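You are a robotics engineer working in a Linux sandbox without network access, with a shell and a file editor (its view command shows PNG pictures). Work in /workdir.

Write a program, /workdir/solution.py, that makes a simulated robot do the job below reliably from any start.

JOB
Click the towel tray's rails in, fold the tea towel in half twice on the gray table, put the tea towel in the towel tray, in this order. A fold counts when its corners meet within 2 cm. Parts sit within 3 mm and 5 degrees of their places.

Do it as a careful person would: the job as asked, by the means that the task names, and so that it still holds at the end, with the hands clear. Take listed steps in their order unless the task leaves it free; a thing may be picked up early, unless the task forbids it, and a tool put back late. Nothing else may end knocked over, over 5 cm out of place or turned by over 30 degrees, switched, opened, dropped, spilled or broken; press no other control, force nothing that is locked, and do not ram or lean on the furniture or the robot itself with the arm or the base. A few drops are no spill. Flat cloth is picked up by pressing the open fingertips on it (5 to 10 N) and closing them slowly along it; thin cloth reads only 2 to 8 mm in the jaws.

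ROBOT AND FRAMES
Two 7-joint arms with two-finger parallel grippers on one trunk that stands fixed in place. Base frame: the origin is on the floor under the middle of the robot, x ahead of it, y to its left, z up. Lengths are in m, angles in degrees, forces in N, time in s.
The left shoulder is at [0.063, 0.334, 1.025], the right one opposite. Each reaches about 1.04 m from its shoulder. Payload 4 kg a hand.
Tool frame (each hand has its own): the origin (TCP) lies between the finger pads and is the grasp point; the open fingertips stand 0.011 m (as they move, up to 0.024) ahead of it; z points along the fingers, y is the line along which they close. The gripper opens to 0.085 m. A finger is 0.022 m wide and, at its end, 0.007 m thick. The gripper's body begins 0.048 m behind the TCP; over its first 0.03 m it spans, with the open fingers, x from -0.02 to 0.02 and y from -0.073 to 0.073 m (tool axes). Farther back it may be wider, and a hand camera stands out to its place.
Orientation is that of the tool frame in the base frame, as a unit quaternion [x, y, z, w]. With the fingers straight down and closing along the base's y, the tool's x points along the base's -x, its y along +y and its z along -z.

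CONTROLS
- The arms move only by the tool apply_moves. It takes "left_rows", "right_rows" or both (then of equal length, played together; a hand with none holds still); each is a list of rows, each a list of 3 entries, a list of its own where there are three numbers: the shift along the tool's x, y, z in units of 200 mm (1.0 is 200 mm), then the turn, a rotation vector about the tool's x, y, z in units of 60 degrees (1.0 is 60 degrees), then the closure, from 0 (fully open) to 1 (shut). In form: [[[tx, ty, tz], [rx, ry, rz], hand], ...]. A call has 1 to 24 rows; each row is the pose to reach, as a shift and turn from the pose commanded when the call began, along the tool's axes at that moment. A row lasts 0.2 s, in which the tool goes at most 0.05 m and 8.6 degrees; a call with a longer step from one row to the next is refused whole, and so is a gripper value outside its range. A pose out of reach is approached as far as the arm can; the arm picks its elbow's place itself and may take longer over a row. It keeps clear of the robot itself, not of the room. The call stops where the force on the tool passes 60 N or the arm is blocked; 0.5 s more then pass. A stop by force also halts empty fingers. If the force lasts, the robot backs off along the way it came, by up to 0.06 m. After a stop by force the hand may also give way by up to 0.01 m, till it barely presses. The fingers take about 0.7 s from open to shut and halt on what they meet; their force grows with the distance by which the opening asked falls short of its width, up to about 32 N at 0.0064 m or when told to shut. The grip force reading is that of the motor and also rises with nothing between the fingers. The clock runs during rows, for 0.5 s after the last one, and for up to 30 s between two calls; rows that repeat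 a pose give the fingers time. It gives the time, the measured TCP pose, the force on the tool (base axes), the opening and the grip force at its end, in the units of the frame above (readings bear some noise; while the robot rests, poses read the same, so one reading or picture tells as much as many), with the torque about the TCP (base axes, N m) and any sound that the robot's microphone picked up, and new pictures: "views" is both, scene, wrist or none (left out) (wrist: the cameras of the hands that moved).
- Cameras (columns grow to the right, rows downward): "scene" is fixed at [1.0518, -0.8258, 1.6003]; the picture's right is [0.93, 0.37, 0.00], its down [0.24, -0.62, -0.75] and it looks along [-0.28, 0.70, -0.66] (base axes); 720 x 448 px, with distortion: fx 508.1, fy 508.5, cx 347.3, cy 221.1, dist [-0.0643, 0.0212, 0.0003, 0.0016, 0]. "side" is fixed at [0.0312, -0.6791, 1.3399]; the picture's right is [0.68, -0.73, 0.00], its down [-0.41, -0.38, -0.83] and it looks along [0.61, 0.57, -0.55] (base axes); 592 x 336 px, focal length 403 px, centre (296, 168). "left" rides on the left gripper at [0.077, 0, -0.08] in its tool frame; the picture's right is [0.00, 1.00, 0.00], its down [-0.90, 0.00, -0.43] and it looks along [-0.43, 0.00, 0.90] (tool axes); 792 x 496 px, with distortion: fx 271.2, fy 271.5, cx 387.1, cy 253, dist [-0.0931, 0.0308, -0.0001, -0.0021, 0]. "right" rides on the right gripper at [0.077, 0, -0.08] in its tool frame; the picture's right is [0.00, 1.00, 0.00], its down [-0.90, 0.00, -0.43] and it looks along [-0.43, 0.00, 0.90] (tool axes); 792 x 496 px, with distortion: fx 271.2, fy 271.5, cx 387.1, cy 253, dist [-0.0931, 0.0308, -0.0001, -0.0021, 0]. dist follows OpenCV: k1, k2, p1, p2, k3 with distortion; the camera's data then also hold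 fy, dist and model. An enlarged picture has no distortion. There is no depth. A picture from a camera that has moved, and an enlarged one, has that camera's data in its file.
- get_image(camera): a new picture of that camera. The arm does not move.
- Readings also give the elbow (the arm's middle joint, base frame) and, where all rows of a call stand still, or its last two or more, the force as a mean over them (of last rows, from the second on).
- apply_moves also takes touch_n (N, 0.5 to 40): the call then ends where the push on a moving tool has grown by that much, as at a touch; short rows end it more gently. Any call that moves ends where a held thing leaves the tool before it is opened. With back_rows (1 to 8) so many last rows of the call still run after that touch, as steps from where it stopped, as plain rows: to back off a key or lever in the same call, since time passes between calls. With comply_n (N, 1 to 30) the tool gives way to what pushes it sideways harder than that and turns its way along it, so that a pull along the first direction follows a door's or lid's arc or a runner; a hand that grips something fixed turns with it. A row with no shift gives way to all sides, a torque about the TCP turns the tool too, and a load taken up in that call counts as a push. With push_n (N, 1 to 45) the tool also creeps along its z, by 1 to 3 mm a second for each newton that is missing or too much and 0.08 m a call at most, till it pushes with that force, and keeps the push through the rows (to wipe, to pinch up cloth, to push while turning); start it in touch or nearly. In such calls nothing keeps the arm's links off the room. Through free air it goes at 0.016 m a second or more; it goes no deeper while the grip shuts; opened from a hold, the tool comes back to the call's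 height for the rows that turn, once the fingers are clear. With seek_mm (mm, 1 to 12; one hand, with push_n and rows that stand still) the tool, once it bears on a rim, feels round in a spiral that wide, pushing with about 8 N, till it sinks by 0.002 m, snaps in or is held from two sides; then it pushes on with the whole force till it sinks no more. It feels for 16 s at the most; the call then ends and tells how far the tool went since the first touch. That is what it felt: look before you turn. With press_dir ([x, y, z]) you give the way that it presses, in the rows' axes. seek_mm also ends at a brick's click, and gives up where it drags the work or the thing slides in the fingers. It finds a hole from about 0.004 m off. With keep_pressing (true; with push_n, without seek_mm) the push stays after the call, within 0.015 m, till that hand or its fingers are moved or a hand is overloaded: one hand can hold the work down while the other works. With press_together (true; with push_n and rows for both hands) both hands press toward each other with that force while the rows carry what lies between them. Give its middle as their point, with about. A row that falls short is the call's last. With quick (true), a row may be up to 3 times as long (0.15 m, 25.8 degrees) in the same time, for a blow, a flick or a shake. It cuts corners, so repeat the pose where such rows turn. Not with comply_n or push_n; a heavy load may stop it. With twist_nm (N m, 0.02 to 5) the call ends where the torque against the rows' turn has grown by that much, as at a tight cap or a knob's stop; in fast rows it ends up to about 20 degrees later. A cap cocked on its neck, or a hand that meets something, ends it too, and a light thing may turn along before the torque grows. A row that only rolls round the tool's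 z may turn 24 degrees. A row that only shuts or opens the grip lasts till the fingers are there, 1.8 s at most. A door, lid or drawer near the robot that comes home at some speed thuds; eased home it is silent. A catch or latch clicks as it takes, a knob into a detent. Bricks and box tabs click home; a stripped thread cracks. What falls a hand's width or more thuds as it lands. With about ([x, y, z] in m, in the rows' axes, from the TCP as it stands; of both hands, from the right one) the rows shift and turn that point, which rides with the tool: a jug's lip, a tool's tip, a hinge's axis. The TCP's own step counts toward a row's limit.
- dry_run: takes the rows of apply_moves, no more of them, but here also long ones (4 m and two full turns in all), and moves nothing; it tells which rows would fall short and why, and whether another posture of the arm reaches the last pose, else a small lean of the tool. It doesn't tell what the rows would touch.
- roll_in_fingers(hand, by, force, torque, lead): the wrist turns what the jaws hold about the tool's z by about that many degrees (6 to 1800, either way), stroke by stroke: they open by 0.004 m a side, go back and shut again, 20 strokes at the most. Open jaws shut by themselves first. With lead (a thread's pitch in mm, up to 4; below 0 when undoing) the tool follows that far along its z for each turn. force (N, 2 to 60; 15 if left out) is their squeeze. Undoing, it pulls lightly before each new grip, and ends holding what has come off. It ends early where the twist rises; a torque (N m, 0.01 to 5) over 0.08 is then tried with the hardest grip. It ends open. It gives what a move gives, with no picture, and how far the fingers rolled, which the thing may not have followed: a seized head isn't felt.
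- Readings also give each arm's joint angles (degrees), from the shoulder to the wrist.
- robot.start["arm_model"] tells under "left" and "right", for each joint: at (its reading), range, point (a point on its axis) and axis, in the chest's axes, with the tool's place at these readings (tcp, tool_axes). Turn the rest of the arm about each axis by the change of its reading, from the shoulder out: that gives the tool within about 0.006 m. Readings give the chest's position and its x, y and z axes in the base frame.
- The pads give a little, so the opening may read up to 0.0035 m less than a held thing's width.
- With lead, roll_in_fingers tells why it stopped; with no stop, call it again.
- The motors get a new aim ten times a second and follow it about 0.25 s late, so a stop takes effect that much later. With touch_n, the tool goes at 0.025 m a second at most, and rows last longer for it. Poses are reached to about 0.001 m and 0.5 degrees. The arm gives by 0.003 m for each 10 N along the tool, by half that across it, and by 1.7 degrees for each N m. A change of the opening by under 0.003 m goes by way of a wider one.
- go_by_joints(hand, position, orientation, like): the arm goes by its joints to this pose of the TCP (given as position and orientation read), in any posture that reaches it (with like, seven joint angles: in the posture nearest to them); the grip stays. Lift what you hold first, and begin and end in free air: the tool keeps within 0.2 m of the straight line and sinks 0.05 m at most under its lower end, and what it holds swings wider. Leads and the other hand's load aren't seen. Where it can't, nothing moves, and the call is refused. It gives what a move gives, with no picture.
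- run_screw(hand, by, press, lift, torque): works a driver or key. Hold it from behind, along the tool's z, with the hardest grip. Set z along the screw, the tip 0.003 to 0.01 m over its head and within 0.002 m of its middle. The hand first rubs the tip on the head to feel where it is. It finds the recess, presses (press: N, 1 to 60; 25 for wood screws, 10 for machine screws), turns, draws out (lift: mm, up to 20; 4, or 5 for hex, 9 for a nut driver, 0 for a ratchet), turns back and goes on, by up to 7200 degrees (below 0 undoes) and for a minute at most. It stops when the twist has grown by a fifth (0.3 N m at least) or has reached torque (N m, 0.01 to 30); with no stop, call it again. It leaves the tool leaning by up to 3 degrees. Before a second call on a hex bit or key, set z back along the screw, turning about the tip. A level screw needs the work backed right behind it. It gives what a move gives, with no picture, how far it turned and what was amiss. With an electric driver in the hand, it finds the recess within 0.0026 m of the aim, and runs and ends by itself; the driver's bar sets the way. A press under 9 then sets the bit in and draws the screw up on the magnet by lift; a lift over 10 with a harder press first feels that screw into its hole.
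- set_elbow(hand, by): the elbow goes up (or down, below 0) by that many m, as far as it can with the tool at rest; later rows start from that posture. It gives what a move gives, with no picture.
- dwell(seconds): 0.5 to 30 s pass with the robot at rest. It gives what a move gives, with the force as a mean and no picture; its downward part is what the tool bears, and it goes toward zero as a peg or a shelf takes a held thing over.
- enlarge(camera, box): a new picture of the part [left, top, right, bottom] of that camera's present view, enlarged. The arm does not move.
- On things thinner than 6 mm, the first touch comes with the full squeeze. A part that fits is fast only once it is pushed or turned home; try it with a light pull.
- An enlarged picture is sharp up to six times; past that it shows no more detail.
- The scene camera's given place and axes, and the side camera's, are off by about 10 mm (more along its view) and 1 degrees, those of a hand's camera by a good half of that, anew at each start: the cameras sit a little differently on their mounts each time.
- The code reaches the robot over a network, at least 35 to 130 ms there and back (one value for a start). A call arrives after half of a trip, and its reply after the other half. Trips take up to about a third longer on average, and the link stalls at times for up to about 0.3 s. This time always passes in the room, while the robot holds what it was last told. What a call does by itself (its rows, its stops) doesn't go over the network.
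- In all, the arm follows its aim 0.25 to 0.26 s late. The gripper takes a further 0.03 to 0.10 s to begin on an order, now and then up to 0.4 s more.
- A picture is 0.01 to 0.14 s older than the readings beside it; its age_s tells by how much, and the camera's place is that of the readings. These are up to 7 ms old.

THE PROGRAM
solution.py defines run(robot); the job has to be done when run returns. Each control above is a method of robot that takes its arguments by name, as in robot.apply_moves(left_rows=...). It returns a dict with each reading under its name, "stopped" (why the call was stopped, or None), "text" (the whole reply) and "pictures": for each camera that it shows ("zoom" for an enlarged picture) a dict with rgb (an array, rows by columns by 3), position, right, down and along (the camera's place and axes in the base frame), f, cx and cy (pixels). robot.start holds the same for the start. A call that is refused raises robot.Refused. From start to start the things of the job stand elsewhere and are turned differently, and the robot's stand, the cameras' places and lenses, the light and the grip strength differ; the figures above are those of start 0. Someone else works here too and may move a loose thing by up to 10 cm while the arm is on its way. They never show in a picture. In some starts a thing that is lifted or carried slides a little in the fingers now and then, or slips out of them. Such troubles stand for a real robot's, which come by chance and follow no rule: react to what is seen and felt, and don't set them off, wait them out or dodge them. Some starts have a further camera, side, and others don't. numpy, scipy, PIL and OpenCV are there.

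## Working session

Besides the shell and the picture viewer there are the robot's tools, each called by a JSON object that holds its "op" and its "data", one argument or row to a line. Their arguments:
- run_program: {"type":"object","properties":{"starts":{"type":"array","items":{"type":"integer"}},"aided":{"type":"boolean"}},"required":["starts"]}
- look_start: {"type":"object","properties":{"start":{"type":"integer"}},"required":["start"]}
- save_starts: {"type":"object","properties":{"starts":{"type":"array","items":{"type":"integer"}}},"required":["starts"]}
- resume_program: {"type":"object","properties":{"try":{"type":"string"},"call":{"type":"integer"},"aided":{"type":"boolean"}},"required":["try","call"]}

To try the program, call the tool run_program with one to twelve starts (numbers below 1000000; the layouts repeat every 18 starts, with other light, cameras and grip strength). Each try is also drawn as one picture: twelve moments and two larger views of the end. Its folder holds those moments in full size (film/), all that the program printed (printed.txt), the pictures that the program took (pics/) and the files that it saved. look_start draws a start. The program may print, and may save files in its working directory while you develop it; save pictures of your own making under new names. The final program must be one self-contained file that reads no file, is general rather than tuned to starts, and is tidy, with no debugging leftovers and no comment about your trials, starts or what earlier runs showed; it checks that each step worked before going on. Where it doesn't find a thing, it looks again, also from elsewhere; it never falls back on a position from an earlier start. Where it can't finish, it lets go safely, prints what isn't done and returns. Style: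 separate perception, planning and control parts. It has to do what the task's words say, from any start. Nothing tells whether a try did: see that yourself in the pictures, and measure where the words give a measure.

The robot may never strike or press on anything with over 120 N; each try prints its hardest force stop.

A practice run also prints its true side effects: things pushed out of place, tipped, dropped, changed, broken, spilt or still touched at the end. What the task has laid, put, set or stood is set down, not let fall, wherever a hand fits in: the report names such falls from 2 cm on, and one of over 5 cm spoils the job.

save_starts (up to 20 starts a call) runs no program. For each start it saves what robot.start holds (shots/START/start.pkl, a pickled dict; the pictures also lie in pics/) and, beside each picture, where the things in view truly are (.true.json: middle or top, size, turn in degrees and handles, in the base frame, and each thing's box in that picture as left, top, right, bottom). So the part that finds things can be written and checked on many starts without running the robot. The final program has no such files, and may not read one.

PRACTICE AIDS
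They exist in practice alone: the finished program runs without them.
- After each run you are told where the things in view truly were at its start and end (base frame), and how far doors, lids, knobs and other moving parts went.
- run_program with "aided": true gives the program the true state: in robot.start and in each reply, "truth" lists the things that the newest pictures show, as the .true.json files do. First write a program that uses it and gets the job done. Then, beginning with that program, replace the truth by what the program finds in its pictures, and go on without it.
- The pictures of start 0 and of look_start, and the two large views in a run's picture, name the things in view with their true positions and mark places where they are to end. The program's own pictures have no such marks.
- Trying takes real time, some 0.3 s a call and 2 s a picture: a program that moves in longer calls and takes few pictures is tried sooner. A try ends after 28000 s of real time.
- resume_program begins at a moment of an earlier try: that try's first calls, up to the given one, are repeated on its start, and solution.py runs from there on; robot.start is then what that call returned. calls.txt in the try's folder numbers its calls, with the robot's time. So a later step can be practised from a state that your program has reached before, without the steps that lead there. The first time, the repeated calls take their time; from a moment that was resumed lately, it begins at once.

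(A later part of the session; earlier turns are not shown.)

```bash
cd /workdir && cat src/40_plan.py src/42_plan_towel.py
```

```text
# ---------------------------------------------------------------------------------------------
# Planning
# ---------------------------------------------------------------------------------------------

HANDS = ("left", "right")
SHOULDER = {"left": np.array([0.06, 0.332, 1.025]), "right": np.array([0.06, -0.332, 1.025])}
WRIST_REACH = (0.27, 0.722)
UPPER_ARM, FOREARM, WRIST_TO_TCP = 0.42, 0.315, 0.31
TIP = 0.024
FINGER_HALF_WIDTH = 0.011
FULL_OPENING = 0.085
CAMERA_IN_TOOL = np.array([0.077, 0.0, -0.08])


@dataclass(frozen=True)
class Pose:
    position: np.ndarray
    axes: np.ndarray

    def moved(self, shift):
        return Pose(self.position + shift, self.axes)

    def raised(self, height):
        return self.moved(height * UP)

    def point(self, local):
        return self.position + np.asarray(local) @ self.axes.T

    def turn_to(self, other):
        """The rotation vector, in this pose's axes, that leads to the other pose."""
        return Rotation.from_matrix(self.axes.T @ other.axes).as_rotvec(degrees=True)

    def toward(self, other, share):
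        return Pose(self.position + share * (other.position - self.position),
                    self.axes @ turning(share * self.turn_to(other)))


def turning(rotation_vector):
    return Rotation.from_rotvec(rotation_vector, degrees=True).as_matrix()


def hand_axes(yaw, lean=0.0, toward=None):
    """Fingers down with the camera on the side `yaw`, then leaned so that they point to the side `toward`."""
    toward = yaw if toward is None else toward
    return turning(lean * np.append(heading(toward - 90), 0)) @ turning(yaw * UP) @ np.diag([1.0, -1.0, -1.0])


def within_reach(hand, pose, spare=0.0):
    stretch = norm(pose.point([0, 0, -WRIST_TO_TCP]) - SHOULDER[hand])
    return WRIST_REACH[0] <= stretch <= WRIST_REACH[1] - spare


def camera_over(xy, height, axes):
    """The pose that holds the hand's camera at this height over a place."""
    return Pose(above(xy, height) - axes @ CAMERA_IN_TOOL, axes)


def hand_hull(pose, opening):
    """Points on the outside of the knuckles, the camera and the wrist."""
    knuckle = 0.062 + 0.13 * opening
    return pose.point([[x, side * y, z] for side in (-1, 1) for x, y, z in (
        (0.02, knuckle, -0.048), (-0.02, knuckle, -0.048), (0.1, 0.03, -0.075), (0.06, 0.03, -0.06),
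        (-0.06, 0.03, -0.11), (0.08, 0.05, -0.16), (-0.05, 0.05, -0.16), (0.05, 0.06, -0.33), (-0.05, 0.06, -0.33))])


def arm_spheres(hand, pose):
    """Centres and radii of spheres that hold the hand and the arm, with the elbow up."""
    parts = np.array([(0, 0, 0.005, 0.02), (0, 0.04, -0.05, 0.03), (0, -0.04, -0.05, 0.03), (0.075, 0, -0.08, 0.035),
                      (-0.01, 0, -0.11, 0.055), (0.015, 0, -0.17, 0.065), (0, 0, -0.24, 0.05), (0, 0, -0.31, 0.055)])
    wrist, shoulder = pose.point([0, 0, -WRIST_TO_TCP]), SHOULDER[hand]
    line, stretch = unit(wrist - shoulder), norm(wrist - shoulder)
    ahead = min((UPPER_ARM ** 2 - FOREARM ** 2 + stretch ** 2) / (2 * stretch), UPPER_ARM)
    elbow = shoulder + ahead * line + np.sqrt(UPPER_ARM ** 2 - ahead ** 2) * unit(UP - line[2] * line)
    links = np.vstack([np.linspace(wrist, elbow, 6), np.linspace(elbow, shoulder, 6)])
    return np.vstack([pose.point(parts[:, :3]), links]), np.append(parts[:, 3], np.full(len(links), 0.06))


def clearance(poses):
    """The room between the two arms."""
    (left, left_radii), (right, right_radii) = (arm_spheres(hand, poses[hand]) for hand in HANDS)
    return (norm(left[:, None] - right) - left_radii[:, None] - right_radii).min()


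def elbow_swing(hand, pose, elbow):
    """How far the elbow has swung from straight up: outward above zero, inward below."""
    line = unit(pose.point([0, 0, -WRIST_TO_TCP]) - SHOULDER[hand])
    upward = unit(UP - line[2] * line)
    outward = np.cross(upward, line) * np.sign(SHOULDER[hand][1])
    return angle_of((elbow - SHOULDER[hand]) @ np.column_stack([upward, outward]))


def usable(hand, pose, table, opening=0.0, spare=0.0):
    """Whether the arm reaches this pose without winding up its wrist or meeting the wall."""
    twist = wrap(angle_of(pose.axes[:, 1]) + 90 - angle_of(pose.position - SHOULDER[hand]))
    return within_reach(hand, pose, spare) and abs(twist) < 135 and hand_hull(pose, opening)[:, 1].max() < table.wall


def viewing_pose(hand, xy, height, table=None, yaw=0.0):
    """A pose whose camera looks down on a place, from as nearly above it as the arm and the wall allow."""
    outward = angle_of(xy - SHOULDER[hand][:2])
    for shortfall in np.arange(0, 0.4, 0.01):
        axes = turning(min(200 * shortfall, 15) * np.append(heading(outward - 90), 0)) @ hand_axes(yaw, 18)
        pose = camera_over(xy - shortfall * heading(outward), height, axes)
        if table is not None:
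            pose = pose.moved([0, min(0, table.wall - 0.02 - hand_hull(pose, FULL_OPENING)[:, 1].max()), 0])
        if within_reach(hand, pose, 0.01):
            break
    return pose


def parking_pose(hand):
    return Pose(np.array([0.58, 0.33 if hand == "left" else -0.42, 1.04]), hand_axes(0, 25))


@dataclass(frozen=True)
class RailGrip:
    """How a hand holds a rail: where along it, leaning along it, and rolled away from the wall at the pick."""
    hand: str
    yaw: float
    shift: float
    lean: float
    roll: float
    opening: float

    def pose(self, rail):
        height = 0.038 if stands(rail) else 0.0255 + 0.004 * abs(np.sin(np.radians(self.lean)))
        return Pose(above(rail.at(self.shift), rail.foot + height), hand_axes(rail.yaw, self.lean))

    def pick_pose(self, rail):
        pose = self.pose(replace(rail, yaw=self.yaw))
        foot, turn = above(rail.xy, rail.foot), turning(self.roll * np.append(heading(self.yaw), 0))
        return Pose(foot + turn @ (pose.position - foot), turn @ pose.axes)

    def poses_at(self, place, table):
        """The usable poses that put the rail at this place, either way round, least twisted first."""
        yaws = sorted((wrap(place.yaw), wrap(place.yaw + 180)), key=lambda yaw: abs(yaw - wrap(self.yaw)))
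        poses = [self.pose(replace(place, yaw=yaw)) for yaw in yaws]
        return [pose for pose in poses if usable(self.hand, pose, table, self.opening)
                and within_reach(self.hand, pose.raised(0.05))]


def rail_grips(hand, rail, neighbours, table, shifts=(0, -0.02, 0.02, -0.04, 0.04, -0.07, 0.07)):
    """The ways for this hand to take a rail, plainest first."""
    grips = []
    for flip, shift, lean, roll, play in itertools.product(
            (0, 180), shifts, (0, 10, -10, 20, 30, 40), (0, 20, -20), (0.011, 0.007, 0.004)):
        if roll and (play < 0.01 or not stands(rail)):
            continue
        grip = RailGrip(hand, wrap(rail.yaw + flip), shift, lean, roll, 2 * (rail.half[1] + (0.014 if roll else play)))
        pose = grip.pick_pose(rail)
        fingers = pose.point([[x, side * (grip.opening / 2 + y), z] for x in (-0.012, 0.012) for side in (-1, 1)
                              for y in (0, 0.008) for z in (0, TIP)])
        room = min([other.distance(fingers).min() for other in neighbours] + [0.006])
        if room > 0 and usable(hand, pose, table, grip.opening) and within_reach(hand, pose.raised(0.05)):
            cost = abs(lean) / 10 + 60 * abs(shift) + abs(roll) / 4 + abs(grip.yaw) / 150 - 150 * play - 600 * room
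            grips.append((cost, grip))
    return [grip for _, grip in sorted(grips, key=lambda entry: entry[0])]


def resting_places(length, occupied, table, near):
    """Free places where a rail can stand within the right hand's plain reach, roomiest first."""
    room = ndimage.distance_transform_edt(~occupied) * MAP.cell
    places = []
    for x, y, yaw in itertools.product(np.arange(0.05, 0.26, 0.015), np.arange(-0.26, 0.13, 0.02), range(-90, 90, 15)):
        place = rail_at([table.front + x, y], yaw, length)
        line = np.array([place.at(along) for along in np.linspace(-0.5, 0.5, 9) * length])
        free = min(room[MAP.index(line)].min(), room[MAP.index(place.xy)] - 0.015,
                   line[:, 0].min() - table.front + 0.005, 0.06)
        if free > 0.015 and within_reach("right", Pose(above(place.xy, 0.09), hand_axes(0)), 0.005):
            places.append((0.03 * norm(place.xy - near) - free, place))
    return [place for _, place in sorted(places, key=lambda entry: entry[0])]


def carrying_lift(start, goal, length, heights):
    """How far a rail must be lifted to pass over all that stands between two poses."""
    passed = np.zeros(heights.shape, bool)
    for share in np.linspace(0, 1, 40):
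        pose = start.toward(goal, share)
        along = heading(angle_of(pose.axes[:, 1]) + 90)
        passed[MAP.index(pose.position[:2] + np.outer(np.linspace(-0.7, 0.7, 30) * length, along))] = True
    return heights[ndimage.maximum_filter(passed, 15)].max() + 0.02


def drawn_in(hand, pose):
    """The pose, shifted toward the shoulder as far as is needed to reach it."""
    arm = pose.point([0, 0, -WRIST_TO_TCP]) - SHOULDER[hand]
    return pose.moved(-np.append(unit(arm[:2]), 0) * 1.05 * max(0, norm(arm) - WRIST_REACH[1]))


def swing(hand, start, goal):
    """Poses from start to goal that turn the wrist through its middle range and stay within reach."""
    yaws = [wrap(angle_of(pose.axes[:, 1]) + 90) for pose in (start, goal)]
    level = [Pose(pose.position, pose.axes @ turning(yaw * UP)) for pose, yaw in zip((start, goal), yaws)]
    poses = []
    for share in (0.25, 0.5, 0.75):
        pose = level[0].toward(level[1], share)
        poses.append(drawn_in(hand, Pose(pose.position, pose.axes @ turning(-np.interp(share, [0, 1], yaws) * UP))))
    return [start, *poses, goal]


def other_hand(hand):
    return HANDS[1 - HANDS.index(hand)]


def shift_into_reach(seat):
    """How the tray must slide for the right hand to come straight down on this seat."""
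    for pull in np.arange(0, 0.25, 0.01):
        if within_reach("right", Pose(above(seat.xy - [pull, 0], 0.1), hand_axes(0)), 0.006 if pull else 0.001):
            break
    return np.array([-pull, 0.0])



def touching(xy, height, axes, opening=0.0):
    """The pose that has the lowest edge of the fingertips at this height over a place."""
    edge = -np.clip(8 * axes[2, 0], -1, 1) * FINGER_HALF_WIDTH
    return Pose(above(xy, height) - axes @ [edge, 0, TIP - 0.013 * (opening / FULL_OPENING) ** 2.3], axes)


def overhead_pose(hand, xy, height):
    """A pose whose camera sees the table all round a place, with the fingers out of the way."""
    for shortfall in np.arange(0, 0.4, 0.01):
        pose = camera_over(xy - [shortfall, 0], height, hand_axes(0, 4 + np.degrees(shortfall / height)))
        if within_reach(hand, pose, 0.015):
            break
    return pose


def rectangle(middle, size):
    """Corners of a rectangle with its first side along y, in the order of a sheet's."""
    return middle + np.array([[-1, 1], [-1, -1], [1, -1], [1, 1]]) * size[::-1] / 2


def spreading_place(table, tray):
    """Where the open towel is to lie: by the front edge, between the arms and clear of the tray."""
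    return np.array([table.front + 0.035 + TOWEL[1] / 2, max(0.03, tray.xy[1] + TRAY_HALF[1] + 0.055 + TOWEL[0] / 2)])


EDGES = ((0, 1), (3, 2), (1, 2), (0, 3))
DIAGONALS = ((0, 2), (1, 3))


def slack(sheet, goal):
    """By how much each edge and diagonal of the sheet is shorter than that of the goal."""
    return {pair: norm(goal[pair[0]] - goal[pair[1]]) - sheet.span(*pair) for pair in EDGES + DIAGONALS}


def lies_flat(sheet, size, tolerance):
    """Whether the sheet is a smooth rectangle of this size."""
    short = slack(sheet, rectangle(sheet.middle, size))
    return (max(abs(short[pair]) for pair in EDGES) < tolerance and sheet.raggedness() < tolerance + 0.003
            and abs(short[DIAGONALS[0]] - short[DIAGONALS[1]]) < 2.5 * tolerance)


def spreading_pull(sheet, goal, pulled):
    """Two corners to draw apart next, and the stroke for each. Pairs just pulled wait for the others."""
    off = norm(sheet.corners - goal)
    need = {pair: (short if pair in EDGES else 0.4 * short) + 0.15 * off[list(pair)].sum() + 0.003
            for pair, short in slack(sheet, goal).items()}
    for age, pair in enumerate(reversed(pulled[-3:])):
        need[pair] *= 0.25 * (age + 1)
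    pair = max(need, key=need.get)
    strokes = []
    for corner, other in (pair, pair[::-1]):
        start = sheet.inside(sheet.corners[corner], 0.011)
        inward = unit(unit(goal[corner - 1] - goal[corner]) + unit(goal[corner - 3] - goal[corner]))
        end = goal[corner] + inward * norm(start - sheet.corners[corner]) + 0.005 * unit(goal[corner] - goal[other])
        strokes.append((start, end))
    return pair, strokes


def stroke_attitudes(hand, stroke, table):
    """The attitudes, each with its lean, in which this hand can draw its fingertips along a stroke."""
    outward = angle_of(np.mean(stroke, axis=0) - SHOULDER[hand][:2])
    for turn, lean in itertools.product((0, -25, 25), range(4, 53, 6)):
        axes = hand_axes(outward + turn, lean)
        if all(usable(hand, touching(xy, height, axes), table, spare=0.008) for xy in stroke for height in (0, 0.08)):
            yield lean + 0.2 * abs(turn), axes


def share_strokes(strokes, table):
    """Give each hand one of two strokes, as (start, end, axes), so that the arms keep clear of each other."""
    plans = []
    for order in (strokes, strokes[::-1]):
        options = [list(stroke_attitudes(hand, stroke, table)) for hand, stroke in zip(HANDS, order)]
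        for (left_lean, left), (right_lean, right) in itertools.product(*options):
            plans.append((left_lean + right_lean + 1.2 * abs(left_lean - right_lean),
                          {"left": (*order[0], left), "right": (*order[1], right)}))
    for _, plan in sorted(plans, key=lambda entry: entry[0]):
        if all(clearance({hand: touching(start + share * (end - start), 0, axes)
                          for hand, (start, end, axes) in plan.items()}) > 0.03 for share in (0, 0.5, 1)):
            return plan
    return None


class Hanger:
    """Hands that hold the towel's top edge and move as one body."""

    def __init__(self, poses, middle, yaw):
        self.poses, self.middle, self.yaw = poses, middle, yaw

    def at(self, x, y, height, yaw, pitch):
        """The poses with the held edge here, and the fingers tipped forward by `pitch` or as far as reach demands."""
        for angle in np.arange(pitch, pitch + 60, 2):
            turn = turning(-angle * np.append(heading(yaw), 0)) @ turning((yaw - self.yaw) * UP)
            poses = {hand: Pose(above((x, y), height) + turn @ (pose.position - self.middle), turn @ pose.axes)
                     for hand, pose in self.poses.items()}
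            if all(within_reach(hand, pose, 0.012) for hand, pose in poses.items()):
                break
        return poses

    def through(self, stations):
        """Paths through stations (x, y, height, yaw, pitch), starting from the first."""
        stations = np.array(stations, float)
        steps = [self.at(*(start + share * (end - start))) for start, end in zip(stations, stations[1:])
                 for share in np.linspace(0, 1, 2 + int(norm((end - start)[:3]) / 0.06))[1:]]
        return {hand: [step[hand] for step in steps] for hand in self.poses}
```

```bash
cd /workdir && cat src/60_ctl.py src/70_bench.py
```

```text
# ---------------------------------------------------------------------------------------------
# Control
# ---------------------------------------------------------------------------------------------

class Trouble(Exception):
    """A step did not work out."""


class Arms:
    """Moves the hands through poses given in the base frame, and reads their senses."""

    ROWS_PER_CALL = 24
    ROW_TURN = 8.0
    RELAXED_JOINTS = {"left": [30, 15, 30, 100, 0, 40, 0], "right": [0, 15, 0, 100, 0, 40, 0]}

    def __init__(self, robot):
        self.robot = robot
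        self.reading = robot.start
        self.aim = {hand: self.pose(hand) for hand in HANDS}
        self.opening = {hand: 0.0 if self.reading[f"{hand}_gripper_force"] > 5 else self.gap(hand) for hand in HANDS}
        self.mount_error = {hand: np.zeros(6) for hand in HANDS}

    def pose(self, hand):
        return Pose(np.array(self.reading[f"{hand}_position"], float),
                    Rotation.from_quat(self.reading[f"{hand}_orientation"]).as_matrix())

    def gap(self, hand):
        return self.reading[f"{hand}_finger_gap"]

    def force(self, hand):
        return np.array(self.reading[f"{hand}_force"], float)

    def elbow_swing(self, hand):
        return elbow_swing(hand, self.pose(hand), np.array(self.reading[f"{hand}_elbow"], float))

    def wound_up(self, hand):
        return np.abs(np.subtract(self.reading[f"{hand}_joint angles"], self.RELAXED_JOINTS[hand])[::2]).max() > 30

    def heard(self):
        return "heard" in self.reading["text"]

    def look(self, camera, box=None):
        reply = self.robot.get_image(camera=camera) if box is None else self.robot.enlarge(camera=camera, box=box)
        picture = next(iter(reply["pictures"].values()))
        return View(picture, self.gap(camera), self.mount_error[camera]) if camera in HANDS else View(picture)

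    def unwind(self, hand, pose):
        """Go to a pose in the posture that leaves all joints the most room."""
        self.reading = self.robot.go_by_joints(
            hand=hand, position=pose.position.tolist(),
            orientation=Rotation.from_matrix(pose.axes).as_quat().tolist(), like=self.RELAXED_JOINTS[hand])
        self.aim[hand] = self.pose(hand)

    def raise_elbow(self, hand):
        self.reading = self.robot.set_elbow(hand=hand, by=0.2)

    def play(self, tracks, **options):
        """Run (pose, opening) rows for one or both hands. Tells whether they all ran to their end."""
        for first in range(0, len(next(iter(tracks.values()))), self.ROWS_PER_CALL):
            parts = {hand: track[first:first + self.ROWS_PER_CALL] for hand, track in tracks.items()}
            rows = {f"{hand}_rows": [self._row(hand, *step) for step in part] for hand, part in parts.items()}
            self.reading = self.robot.apply_moves(**rows, **options)
            cut_short = bool(self.reading["stopped"]) or "out of reach" in self.reading["text"]
            for hand, part in parts.items():
                self.aim[hand], self.opening[hand] = part[-1]
                if cut_short or "push_n" in options or "comply_n" in options:
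                    self.aim[hand] = self._aim_under_load(hand)
            if cut_short:
                return False
        return True

    def _row(self, hand, pose, opening):
        aim = self.aim[hand]
        return [((pose.position - aim.position) @ aim.axes / 0.2).tolist(), (aim.turn_to(pose) / 60).tolist(),
                float(np.clip(1 - opening / FULL_OPENING, 0, 1))]

    def _aim_under_load(self, hand):
        """The commanded pose, told from the measured one and from how far the arm gives way."""
        pose, force = self.pose(hand), self.force(hand)
        return pose.moved(-pose.axes @ (force @ pose.axes * [1.5e-4, 1.5e-4, 3e-4])) if norm(force) > 2.5 else pose

    def try_move(self, paths, step=0.04, opening=None, rest=0, **options):
        """Lead the hands through their lists of poses in step, and hold still for `rest` rows."""
        tracks = {hand: [] for hand in paths}
        last = {hand: self.aim[hand] for hand in paths}
        for goals in zip(*paths.values()):
            count = max(max(norm(goal.position - last[hand].position) / step,
                            norm(last[hand].turn_to(goal)) / self.ROW_TURN) for hand, goal in zip(paths, goals))
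            count = max(1, int(np.ceil(count)))
            for hand, goal in zip(paths, goals):
                width = self.opening[hand] if opening is None else opening
                tracks[hand] += [(last[hand].toward(goal, (row + 1) / count), width) for row in range(count)]
                last[hand] = goal
        return self.play({hand: track + track[-1:] * rest for hand, track in tracks.items()}, **options)

    def move(self, paths, **options):
        if not self.try_move(paths, **options):
            raise Trouble(self.reading["stopped"] or "a pose was out of reach")

    def place(self, hand, *poses, **options):
        """Move one hand and take out what it misses its last pose by."""
        self.move({hand: poses}, rest=2, **options)
        for _ in range(2):
            self.aim[hand] = self.pose(hand)
            if norm(self.aim[hand].position - poses[-1].position) < 0.0004 \
                    and norm(self.aim[hand].turn_to(poses[-1])) < 0.15:
                break
            self.move({hand: poses[-1:]}, rest=1)

    def grip(self, hands, opening, rows=1, rest=0, **options):
        """Take the fingers to this opening, spread over so many rows."""
        return self.play({hand: [(self.aim[hand], width) for width in
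                                 [*np.linspace(self.opening[hand], opening, rows + 1)[1:], *[opening] * rest]]
                          for hand in hands}, **options)

    def press_along(self, tracks, force, **options):
        """Run rows while pushing down with this force."""
        down = unit(sum(-UP @ self.aim[hand].axes for hand in tracks))
        return self.play(tracks, push_n=force, press_dir=down.tolist(), **options)

    def press(self, hand, force, rows, **options):
        return self.press_along({hand: [(self.aim[hand], self.opening[hand])] * rows}, force, **options)

    def rise(self, hands, height=0.05):
        self.move({hand: [drawn_in(hand, self.aim[hand].raised(height))] for hand in hands}, step=0.02)

# ---------------------------------------------------------------------------------------------
# The job
# ---------------------------------------------------------------------------------------------

class Bench:
    """Takes the cameras round the table and keeps what they found."""

    FREE_HEIGHT = TABLE_Z + 0.11

    def __init__(self, arms):
        self.arms = arms
        self.table = None
        self.tray = None
        self.rails = []
        self.cloth = np.zeros(MAP.xy.shape[:2], bool)

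    def _routes(self, goals):
        """Paths over everything on the table, and the least room that they leave between the arms."""
        paths = {}
        for hand, goal in goals.items():
            start = self.arms.aim[hand]
            ends = [drawn_in(hand, pose.raised(max(0, self.FREE_HEIGHT - pose.position[2]))) for pose in (start, goal)]
            paths[hand] = [*swing(hand, *ends), goal]
        rooms = [clearance({**self.arms.aim, **dict(zip(paths, poses))}) for poses in zip(*paths.values())]
        return paths, min(rooms[1:]) - min(0.04, clearance(self.arms.aim), rooms[-1] if len(goals) > 1 else 1)

    def travel(self, goals, opening=None, rest=0):
        """Take empty hands to their goals. An arm that would be in the way steps aside."""
        if "left" in goals and self.arms.elbow_swing("left") > 12:
            self.arms.raise_elbow("left")
        paths, room = self._routes(goals)
        if room < -0.005:
            self.park(*(HANDS if len(goals) > 1 else [other_hand(*goals)]))
            paths, _ = self._routes(goals)
        self.arms.move(paths, step=0.045, opening=opening, rest=rest)

    def park(self, *hands):
        goals = {hand: parking_pose(hand) for hand in hands
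                 if norm(self.arms.aim[hand].position - parking_pose(hand).position) > 0.02}
        if len(goals) == 1 and self._routes(goals)[1] < -0.005:
            goals = {hand: parking_pose(hand) for hand in HANDS}
        if goals:
            self.arms.move(self._routes(goals)[0], step=0.045)
        for hand, pose in goals.items():
            if self.arms.wound_up(hand):
                self.arms.unwind(hand, pose)

    def view_from(self, hand, pose):
        self.travel({hand: pose}, opening=FULL_OPENING, rest=3)
        return self.arms.look(hand)

    def prepare(self):
        """Find the tray, and learn from it how the hands' cameras sit."""
        for hand in HANDS:
            self.arms.unwind(hand, parking_pose(hand).moved([0, -0.08 if hand == "left" else 0, 0]))
        for _ in range(3):
            if self._calibrate():
                return
        raise Trouble("the tray could not be measured")

    def _calibrate(self):
        self.park("left")
        self.locate_tray(afresh=True)
        stations = {"right": [((-0.01, 0.14), 0), ((0, 0.12), 90), ((-0.02, 0), 0), ((0, -0.1), -90), ((-0.01, -0.14), 0)],
                    "left": [((-0.02, 0.3), 0), ((-0.02, 0.08), -80), ((-0.03, 0.1), 0)]}
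        for hand, offsets in stations.items():
            views = [self.view_from(hand, viewing_pose(hand, self.tray.xy + offset, 0.265, yaw=yaw))
                     for offset, yaw in offsets]
            error, tray, misfit = find_mount_error(views, self.tray, tray_known=hand == "left")
            if misfit > 0.0012 or norm(error[:3]) > 0.025:
                return False
            self.arms.mount_error[hand] = error
            if hand == "right":
                self.tray = tray
                self.park(hand)
        return True

    def locate_tray(self, afresh=False):
        """Measure the tray from above; look for it from elsewhere if it is not where it was."""
        for attempt in range(5):
            if attempt or afresh:
                sight = self.arms.look("scene") if attempt < 2 else \
                    self.view_from("right", viewing_pose("right", np.array([0.66, 0.2 * attempt - 0.85]), 0.42))
                self.tray = find_tray(sight) or self.tray
            if self.tray is not None:
                view = self.view_from("right", viewing_pose("right", self.tray.xy - [0.02, 0], 0.27))
                rough = find_tray(view)
                if rough is not None:
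                    centred = norm(rough.xy - self.tray.xy) < 0.04
                    self.tray, quality = fit_outline([view], [view.outline(view.light_wood)], rough, tray_solid, 0.03)
                    if centred and (quality > 0.6 or afresh):
                        return view
        raise Trouble("the tray was not found")

    def survey(self):
        """Look over the whole table for the rails and the towel."""
        self.park("left")
        views = [self.locate_tray()]
        views.append(self.view_from("right", viewing_pose("right", np.array([0.68, self.tray.xy[1] + 0.2]), 0.33)))
        self.park("right")
        views += [self.view_from("left", viewing_pose("left", np.array([0.68, y]), 0.33, self.table))
                  for y in (0.0, 0.2, 0.37)]
        self.rails = find_rails(views, self.table.back if self.table else 0.93)
        self.table = self.table or find_table(views, self.rails + [self.tray])
        self.cloth = ndimage.binary_fill_holes(ndimage.binary_closing(
            MAP.carve(views, [ndimage.maximum_filter(view.greenness, 9) > 0.5 for view in views], [0.01]), iterations=4))

    def heights(self, without=None):
        """How high things stand on the map."""
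        heights = np.where(self.cloth, 0.06, 0.0)
        for box in tray_solid(self.tray) + [rail for rail in self.rails if rail is not without]:
            heights = np.maximum(heights, box.top * (box.distance(MAP.xy) < 0))
        return heights
```

```bash
cd /workdir && cat src/72_rails.py src/74_towel.py
```

```text
class TrayAssembly:
    """Clicks the four rails into the tray. The right hand fits them; the left one fetches those out of its reach."""

    ATTEMPTS = 12

    def __init__(self, bench):
        self.bench, self.arms = bench, bench.arms
        self.fitted = set()
        self.held = None

    def run(self):
        self.bench.survey()
        home = self.bench.tray.xy
        for _ in range(self.ATTEMPTS):
            try:
                for index in range(4):
                    if index not in self.fitted:
                        self._fit(index)
                self._slide_tray(home)
                self._check_seats(self.bench.locate_tray())
                return
            except Trouble as trouble:
                print(f"Rails: {trouble}; looking again.")
                self.let_go()
                self.bench.survey()
        raise Trouble(f"only {len(self.fitted)} of the 4 rails are in")

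    def let_go(self):
        """Put a rail that is still in a hand back where it was taken, and lift the hands."""
        if self.held and self._holds(*self.held):
            grip, rail = self.held
            try:
                self._set_down(grip, rail, grip.pose(replace(rail, yaw=grip.yaw)))
            except Trouble:
                self._lower_and_open(grip, self.arms.aim[grip.hand].position[2] - TABLE_Z - TIP)
        self.held = None
        for hand in HANDS:
            if self.arms.opening[hand] == 0:
                self.arms.grip([hand], self.arms.gap(hand) + 0.016)
        self.bench.park(*HANDS)

    def _check_seats(self, view):
        lost = {index for index in self.fitted if not shows_rail(view, seats(self.bench.tray)[index])}
        self.fitted -= lost
        if lost:
            raise Trouble("a rail is no longer in its slot")

    def _loose_rails(self):
        taken = [seats(self.bench.tray)[index] for index in self.fitted]
        return [rail for rail in self.bench.rails if all(overlap(rail, seat) < 0.5 for seat in taken)]

    def _grips(self, hand, rail, **options):
        neighbours = [other for other in self.bench.rails if other is not rail]
        return rail_grips(hand, rail, neighbours, self.bench.table, **options)

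    def _fitting_grip(self, rail, seat):
        """A grip of the right hand that can take the rail straight to its seat, if there is one."""
        grips = self._grips("right", rail, shifts=[0]) if stands(rail) else []
        return next((grip for grip in grips if abs(grip.lean) <= 20 and not grip.roll
                     and grip.poses_at(seat, self.bench.table)), None)

    def _fit(self, index):
        bench = self.bench
        bench.park("left")
        self._check_seats(bench.locate_tray())
        if self.fitted:
            self._slide_tray(bench.tray.xy + shift_into_reach(seats(bench.tray)[index]))
        seat = seats(bench.tray)[index]
        fitting = [rail for rail in self._loose_rails() if rail.length == seat.length]
        if not fitting:
            raise Trouble("a rail was not found")
        rail = min(fitting, key=lambda rail: rail.xy[1])
        if self._fitting_grip(rail, seat) is None:
            rail = self._fetch(rail)
        bench.park("left")
        bench.locate_tray()
        seat = seats(bench.tray)[index]
        rail = self._inspect("right", rail)
        grip = self._fitting_grip(rail, seat)
        if grip is None:
            raise Trouble("the rail stands out of reach")
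        self._pick(grip, rail)
        self._click_in(grip, rail, seat)
        self.fitted.add(index)

    def _inspect(self, hand, rail):
        """Measure a rail from close above, just before taking it."""
        bench = self.bench
        for _ in range(3):
            grips = self._grips(hand, rail)
            yaw = grips[0].yaw if grips else 0.0
            view = bench.view_from(hand, viewing_pose(hand, rail.xy, 0.05 + 0.75 * rail.length, bench.table, yaw))
            fitted, quality = fit_outline([view], [view.outline(view.dark_wood)], rail, lambda box: [box], 0.009)
            if shows_rail(view, fitted) and quality > 0.6:
                bench.rails = [fitted if other is rail else other for other in bench.rails]
                return fitted
            raise Trouble("the rail is not where it was seen")

    def _holds(self, grip, rail):
        return abs(self.arms.gap(grip.hand) - 2 * rail.half[1]) < 0.005

    def _pick(self, grip, rail):
        arms, hand, pose = self.arms, grip.hand, grip.pick_pose(rail)
        arms.grip([hand], grip.opening)
        self.bench.travel({hand: pose.raised(0.04)})
        arms.place(hand, pose.raised(0.028))
        if not arms.try_move({hand: [pose]}, step=0.005, touch_n=4):
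            arms.move({hand: [pose.raised(0.06)]})
            raise Trouble("the fingers met something on the way down to a rail")
        arms.place(hand, pose)
        arms.grip([hand], 0.0, rows=5)
        self.held = grip, rail
        if not self._holds(grip, rail):
            raise Trouble("the fingers missed the rail")
        self.bench.rails = [other for other in self.bench.rails if other is not rail]

    def _carry(self, grip, rail, goal, hover):
        """Carry the held rail, as low as the things on the way allow, to just over its goal."""
        hand, start = grip.hand, self.arms.aim[grip.hand]
        level = grip.pose(replace(rail, foot=carrying_lift(start, goal, rail.length, self.bench.heights()))).position[2]
        lifted, over = (drawn_in(hand, pose.raised(max(level - pose.position[2], hover))) for pose in (start, goal))
        clear = lifted.moved([0, min(0, self.bench.table.wall - 0.18 - lifted.position[1]), 0])
        self.arms.move({hand: [lifted, *swing(hand, drawn_in(hand, clear), over)]}, step=0.035)
        if not self._holds(grip, rail):
            raise Trouble("the rail slipped out of the fingers")
        self.arms.place(hand, goal.raised(hover), step=0.02)

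    def _set_down(self, grip, rail, goal):
        self._carry(grip, rail, goal, 0.025)
        self._lower_and_open(grip, 0.032)

    def _lower_and_open(self, grip, depth):
        arms, hand = self.arms, grip.hand
        arms.try_move({hand: [arms.aim[hand].raised(-depth)]}, step=0.004, touch_n=4)
        self._open_and_rise(grip)

    def _open_and_rise(self, grip):
        self.arms.grip([grip.hand], max(grip.opening, 0.03), rows=4)
        self.held = None
        self.arms.move({grip.hand: [self.arms.aim[grip.hand].raised(0.045)]}, step=0.025)

    def _fetch(self, rail):
        """Stand a rail where the right hand can take it squarely."""
        bench = self.bench
        hand = next((hand for hand in sorted(HANDS, key=lambda hand: norm(rail.xy - SHOULDER[hand][:2]))
                     if self._grips(hand, rail)), None)
        if hand is None:
            raise Trouble("no hand can get at a rail")
        bench.park(other_hand(hand))
        rail = self._inspect(hand, rail)
        places = resting_places(rail.length, bench.heights(without=rail) > 0, bench.table, rail.xy)
        for grip, place in itertools.product(self._grips(hand, rail)[:20], places):
            for goal in grip.poses_at(place, bench.table):
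                self._pick(grip, rail)
                self._set_down(grip, rail, goal)
                bench.rails.append(place)
                return place
        raise Trouble("there is no free place to stand a rail")

    def _click_in(self, grip, rail, seat):
        arms, hand = self.arms, grip.hand
        goal = grip.poses_at(seat, self.bench.table)[0]
        self._carry(grip, rail, goal, 0.016)
        arms.try_move({hand: [goal]}, step=0.002, touch_n=3)
        clicked = arms.heard()
        log('touch', (arms.pose(hand).position-goal.position)*1000)
        if not clicked:
            arms.press(hand, 16, rows=6, seek_mm=4)
            clicked = arms.heard()
        log('pressed', (arms.pose(hand).position-goal.position)*1000)
        if not (clicked and self._holds(grip, rail)):
            raise Trouble("the rail did not click in")
        arms.move({hand: [arms.pose(hand)]})
        self._open_and_rise(grip)
        self.bench.rails.append(seat)

    def _slide_tray(self, xy):
        """Slide the tray over the table by its nearest rail, and press that rail home once more."""
        arms, bench = self.arms, self.bench
        shift = xy - bench.tray.xy
        if norm(shift) < 0.005:
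            return
        handle = min((seats(bench.tray)[index] for index in self.fitted), key=lambda seat: seat.xy[0])
        grip = rail_grips("right", handle, [], bench.table)[0]
        loose = self._loose_rails()
        self._pick(grip, handle)
        self.held = None
        arms.try_move({"right": [arms.aim["right"].moved(np.append(shift, 0))]}, step=0.005, touch_n=12)
        arms.press("right", 14, rows=4)
        arms.move({"right": [arms.pose("right")]})
        self._open_and_rise(grip)
        bench.tray = replace(bench.tray, xy=xy)
        bench.rails = loose + [seats(bench.tray)[index] for index in self.fitted]



class TowelFolding:
    """Spreads the towel, folds it twice and lays it in the tray.

    A fold is made by lifting the towel along the fold's line, so that its halves hang together,
    and laying it down again. The corners are never gripped, so they stay flat.
    """

    ATTEMPTS = 8
    PULLS = 14
    SIZES = (TOWEL, TOWEL * [1, 0.5], TOWEL[::-1] / 2)
    OVERHANG = 0.032

    def __init__(self, bench):
        self.bench, self.arms = bench, bench.arms
        self.folds = 0

    def run(self):
        sheet = self._spread()
        self._fold_lengthwise(sheet)
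        sheet = self._look(np.array([0.62, sheet.middle[1]]), 0.33)
        self._fold_across(sheet)
        sheet = self._look(np.array([0.65, 0.12]), 0.28)
        self._put_in_tray(sheet)
        self.bench.locate_tray()

    def _look(self, xy, height, hand="left"):
        self.bench.travel({hand: overhead_pose(hand, xy, height), other_hand(hand): parking_pose(other_hand(hand))},
                          opening=FULL_OPENING, rest=3)
        sheet = find_towel(self.arms.look(hand))
        if sheet is None:
            raise Trouble("the towel was not found")
        log('sheet',sheet.corners.round(3).tolist(),np.array([sheet.span(*p) for p in EDGES+DIAGONALS]).round(3),'rag %.3f'%sheet.raggedness())
        return sheet

    def _spread(self):
        place = spreading_place(self.bench.table, self.bench.tray)
        goal, pulled = rectangle(place, TOWEL), []
        for _ in range(self.PULLS):
            sheet = self._look(place + [0.01, 0], 0.43)
            if lies_flat(sheet, TOWEL, 0.008) and norm(sheet.corners - goal).max() < 0.025:
                return sheet
            pair, strokes = spreading_pull(sheet, goal, pulled)
            pulled.append(pair)
            plan = share_strokes(strokes, self.bench.table)
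            log('pull',pair,np.round(strokes,3).tolist(),bool(plan))
            if plan:
                self._draw(plan)
        raise Trouble("the towel would not lie flat")

    def _come_down(self, places, opening, height=0.01):
        """Bring the fingertips to just over their places, given as (xy, axes)."""
        poses = {hand: touching(xy, height, axes, opening) for hand, (xy, axes) in places.items()}
        self.bench.travel({hand: pose.raised(0.05) for hand, pose in poses.items()}, opening=opening)
        self.arms.move({hand: [pose] for hand, pose in poses.items()}, step=0.013, rest=1)

    def _draw(self, plan, opening=0.0):
        """Press the fingertips on the cloth and draw it along the table."""
        arms = self.arms
        self._come_down({hand: (start, axes) for hand, (start, _, axes) in plan.items()}, opening)
        rows = min(18, 2 + int(max(norm(end - start) for start, end, _ in plan.values()) / 0.01))
        shares = [*np.zeros(5), *np.linspace(0, 1, rows + 1)]
        arms.press_along({hand: [(arms.aim[hand].moved(share * np.append(end - start, 0)), opening) for share in shares]
                          for hand, (start, end, _) in plan.items()}, 5)
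        arms.rise(plan)

    def _pinch(self, places, opening, layers):
        """Gather a pleat of all layers between the fingers of both hands."""
        arms = self.arms
        self._come_down(places, opening)
        widths = [*[opening] * 5, *np.linspace(opening, 0, 10), 0, 0]
        arms.press_along({hand: [(arms.aim[hand], width) for width in widths] for hand in places}, 6)
        if min(arms.gap(hand) for hand in places) < 0.0018 * layers - 0.0006:
            raise Trouble("the fingers did not get hold of the towel")
        left, right = (places[hand][0] for hand in HANDS)
        ease = 0.0015 * np.append(unit(left - right), 0)
        poses = {"left": arms.pose("left").moved(-ease), "right": arms.pose("right").moved(ease)}
        return Hanger(poses, above((left + right) / 2, 0.002), angle_of(left - right))

    def _lay_down(self, hanger, drop, tail, direction):
        """Lift the towel, let its lower edge touch down at `tail` and lay it out along x."""
        arms, (x, y) = self.arms, tail
        hang = (x, y, drop + 0.015, 90, 0)
        arms.move(hanger.through([(*hanger.middle[:2], 0.002, hanger.yaw, 0),
                                  (*hanger.middle[:2], drop + 0.025, hanger.yaw, 0), hang]), step=0.022, rest=3)
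        arms.move(hanger.through([hang, (x + 0.05 * direction, y, drop - 0.025, 90, 0),
                                  (x + (drop + 0.025) * direction, y, 0.008, 90, 0)]), step=0.015)
        self._release(HANDS)

    def _release(self, hands):
        self.arms.grip(hands, 0.028, rows=4)
        self.arms.rise(hands)

    def _fold_lengthwise(self, sheet):
        left, right = (sheet.corners[[0, 3]].mean(axis=0), sheet.corners[[1, 2]].mean(axis=0))
        line = unit(left - right)
        hanger = self._pinch({"left": (left - 0.014 * line, hand_axes(angle_of(-line))),
                              "right": (right + 0.014 * line, hand_axes(angle_of(line)))}, 0.045, layers=1)
        self._lay_down(hanger, TOWEL[1] / 2 - 0.012, (self.bench.table.front + 0.022, sheet.middle[1]), 1)

    def _fold_across(self, sheet):
        near, far = (sheet.inside(sheet.corners[list(pair)].mean(axis=0), 0.002) for pair in EDGES[:2])
        line = unit(far - near)
        hanger = self._pinch({"left": (far - 0.014 * line, hand_axes(angle_of(line))),
                              "right": (near + 0.005 * line, hand_axes(angle_of(line), 36))}, 0.06, layers=2)
        self._lay_down(hanger, TOWEL[0] / 2 - 0.015, (self.bench.table.front + 0.32, 0.12), -1)

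    def _put_in_tray(self, sheet):
        arms, bench = self.arms, self.bench
        edge = sheet.corners[:2].mean(axis=0)
        start = edge + 0.06 * unit(sheet.middle - edge)
        bench.park("left")
        self._draw({"right": (start, np.array([bench.table.front - self.OVERHANG + 0.06, 0.05]), hand_axes(0, 10))}, 0.06)
        bench.locate_tray()
        sheet = self._look(np.array([0.58, 0.05]), 0.28, "right")
        x, y = bench.table.front - 0.018, sheet.corners[:2, 1].mean() - 0.006
        axes = hand_axes(90)
        hanger = Hanger({"right": Pose(above((x, y), 0.013), axes)}, above((x, y), 0), 90)
        bench.travel(hanger.at(x + 0.04, y, 0.12, 90, 15), opening=0.05)
        arms.move(hanger.through([(x + 0.04, y, 0.12, 90, 15), (x - 0.028, y, 0.05, 90, 55), (x - 0.023, y, 0.006, 90, 62)]))
        arms.place("right", hanger.at(x - 0.023, y, 0.006, 90, 62)["right"])
        arms.try_move({"right": [hanger.at(x, y, 0.006, 90, 62)["right"]]}, step=0.01, touch_n=5)
        arms.grip(["right"], 0.0, rows=6)
        tray = bench.tray
        yaw = 90 + tray.yaw
        arms.move(hanger.through([(x, y, 0.006, 90, 62), (x + 0.1, y, 0.13, 90, 30), (x + 0.24, y, 0.26, 90, 20),
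                                  (*tray.at(0.2, 0.2), 0.3, yaw, 35), (*tray.at(0.2), 0.28, yaw, 35),
                                  (*tray.at(0.2), 0.25, yaw, 35)]), step=0.022, rest=3)
        arms.move(hanger.through([(*tray.at(0.2), 0.25, yaw, 35), (*tray.at(0.09), 0.18, yaw, 30),
                                  (*tray.at(-0.092), 0.032, yaw, 10)]), step=0.015)
        self._release(["right"])
```

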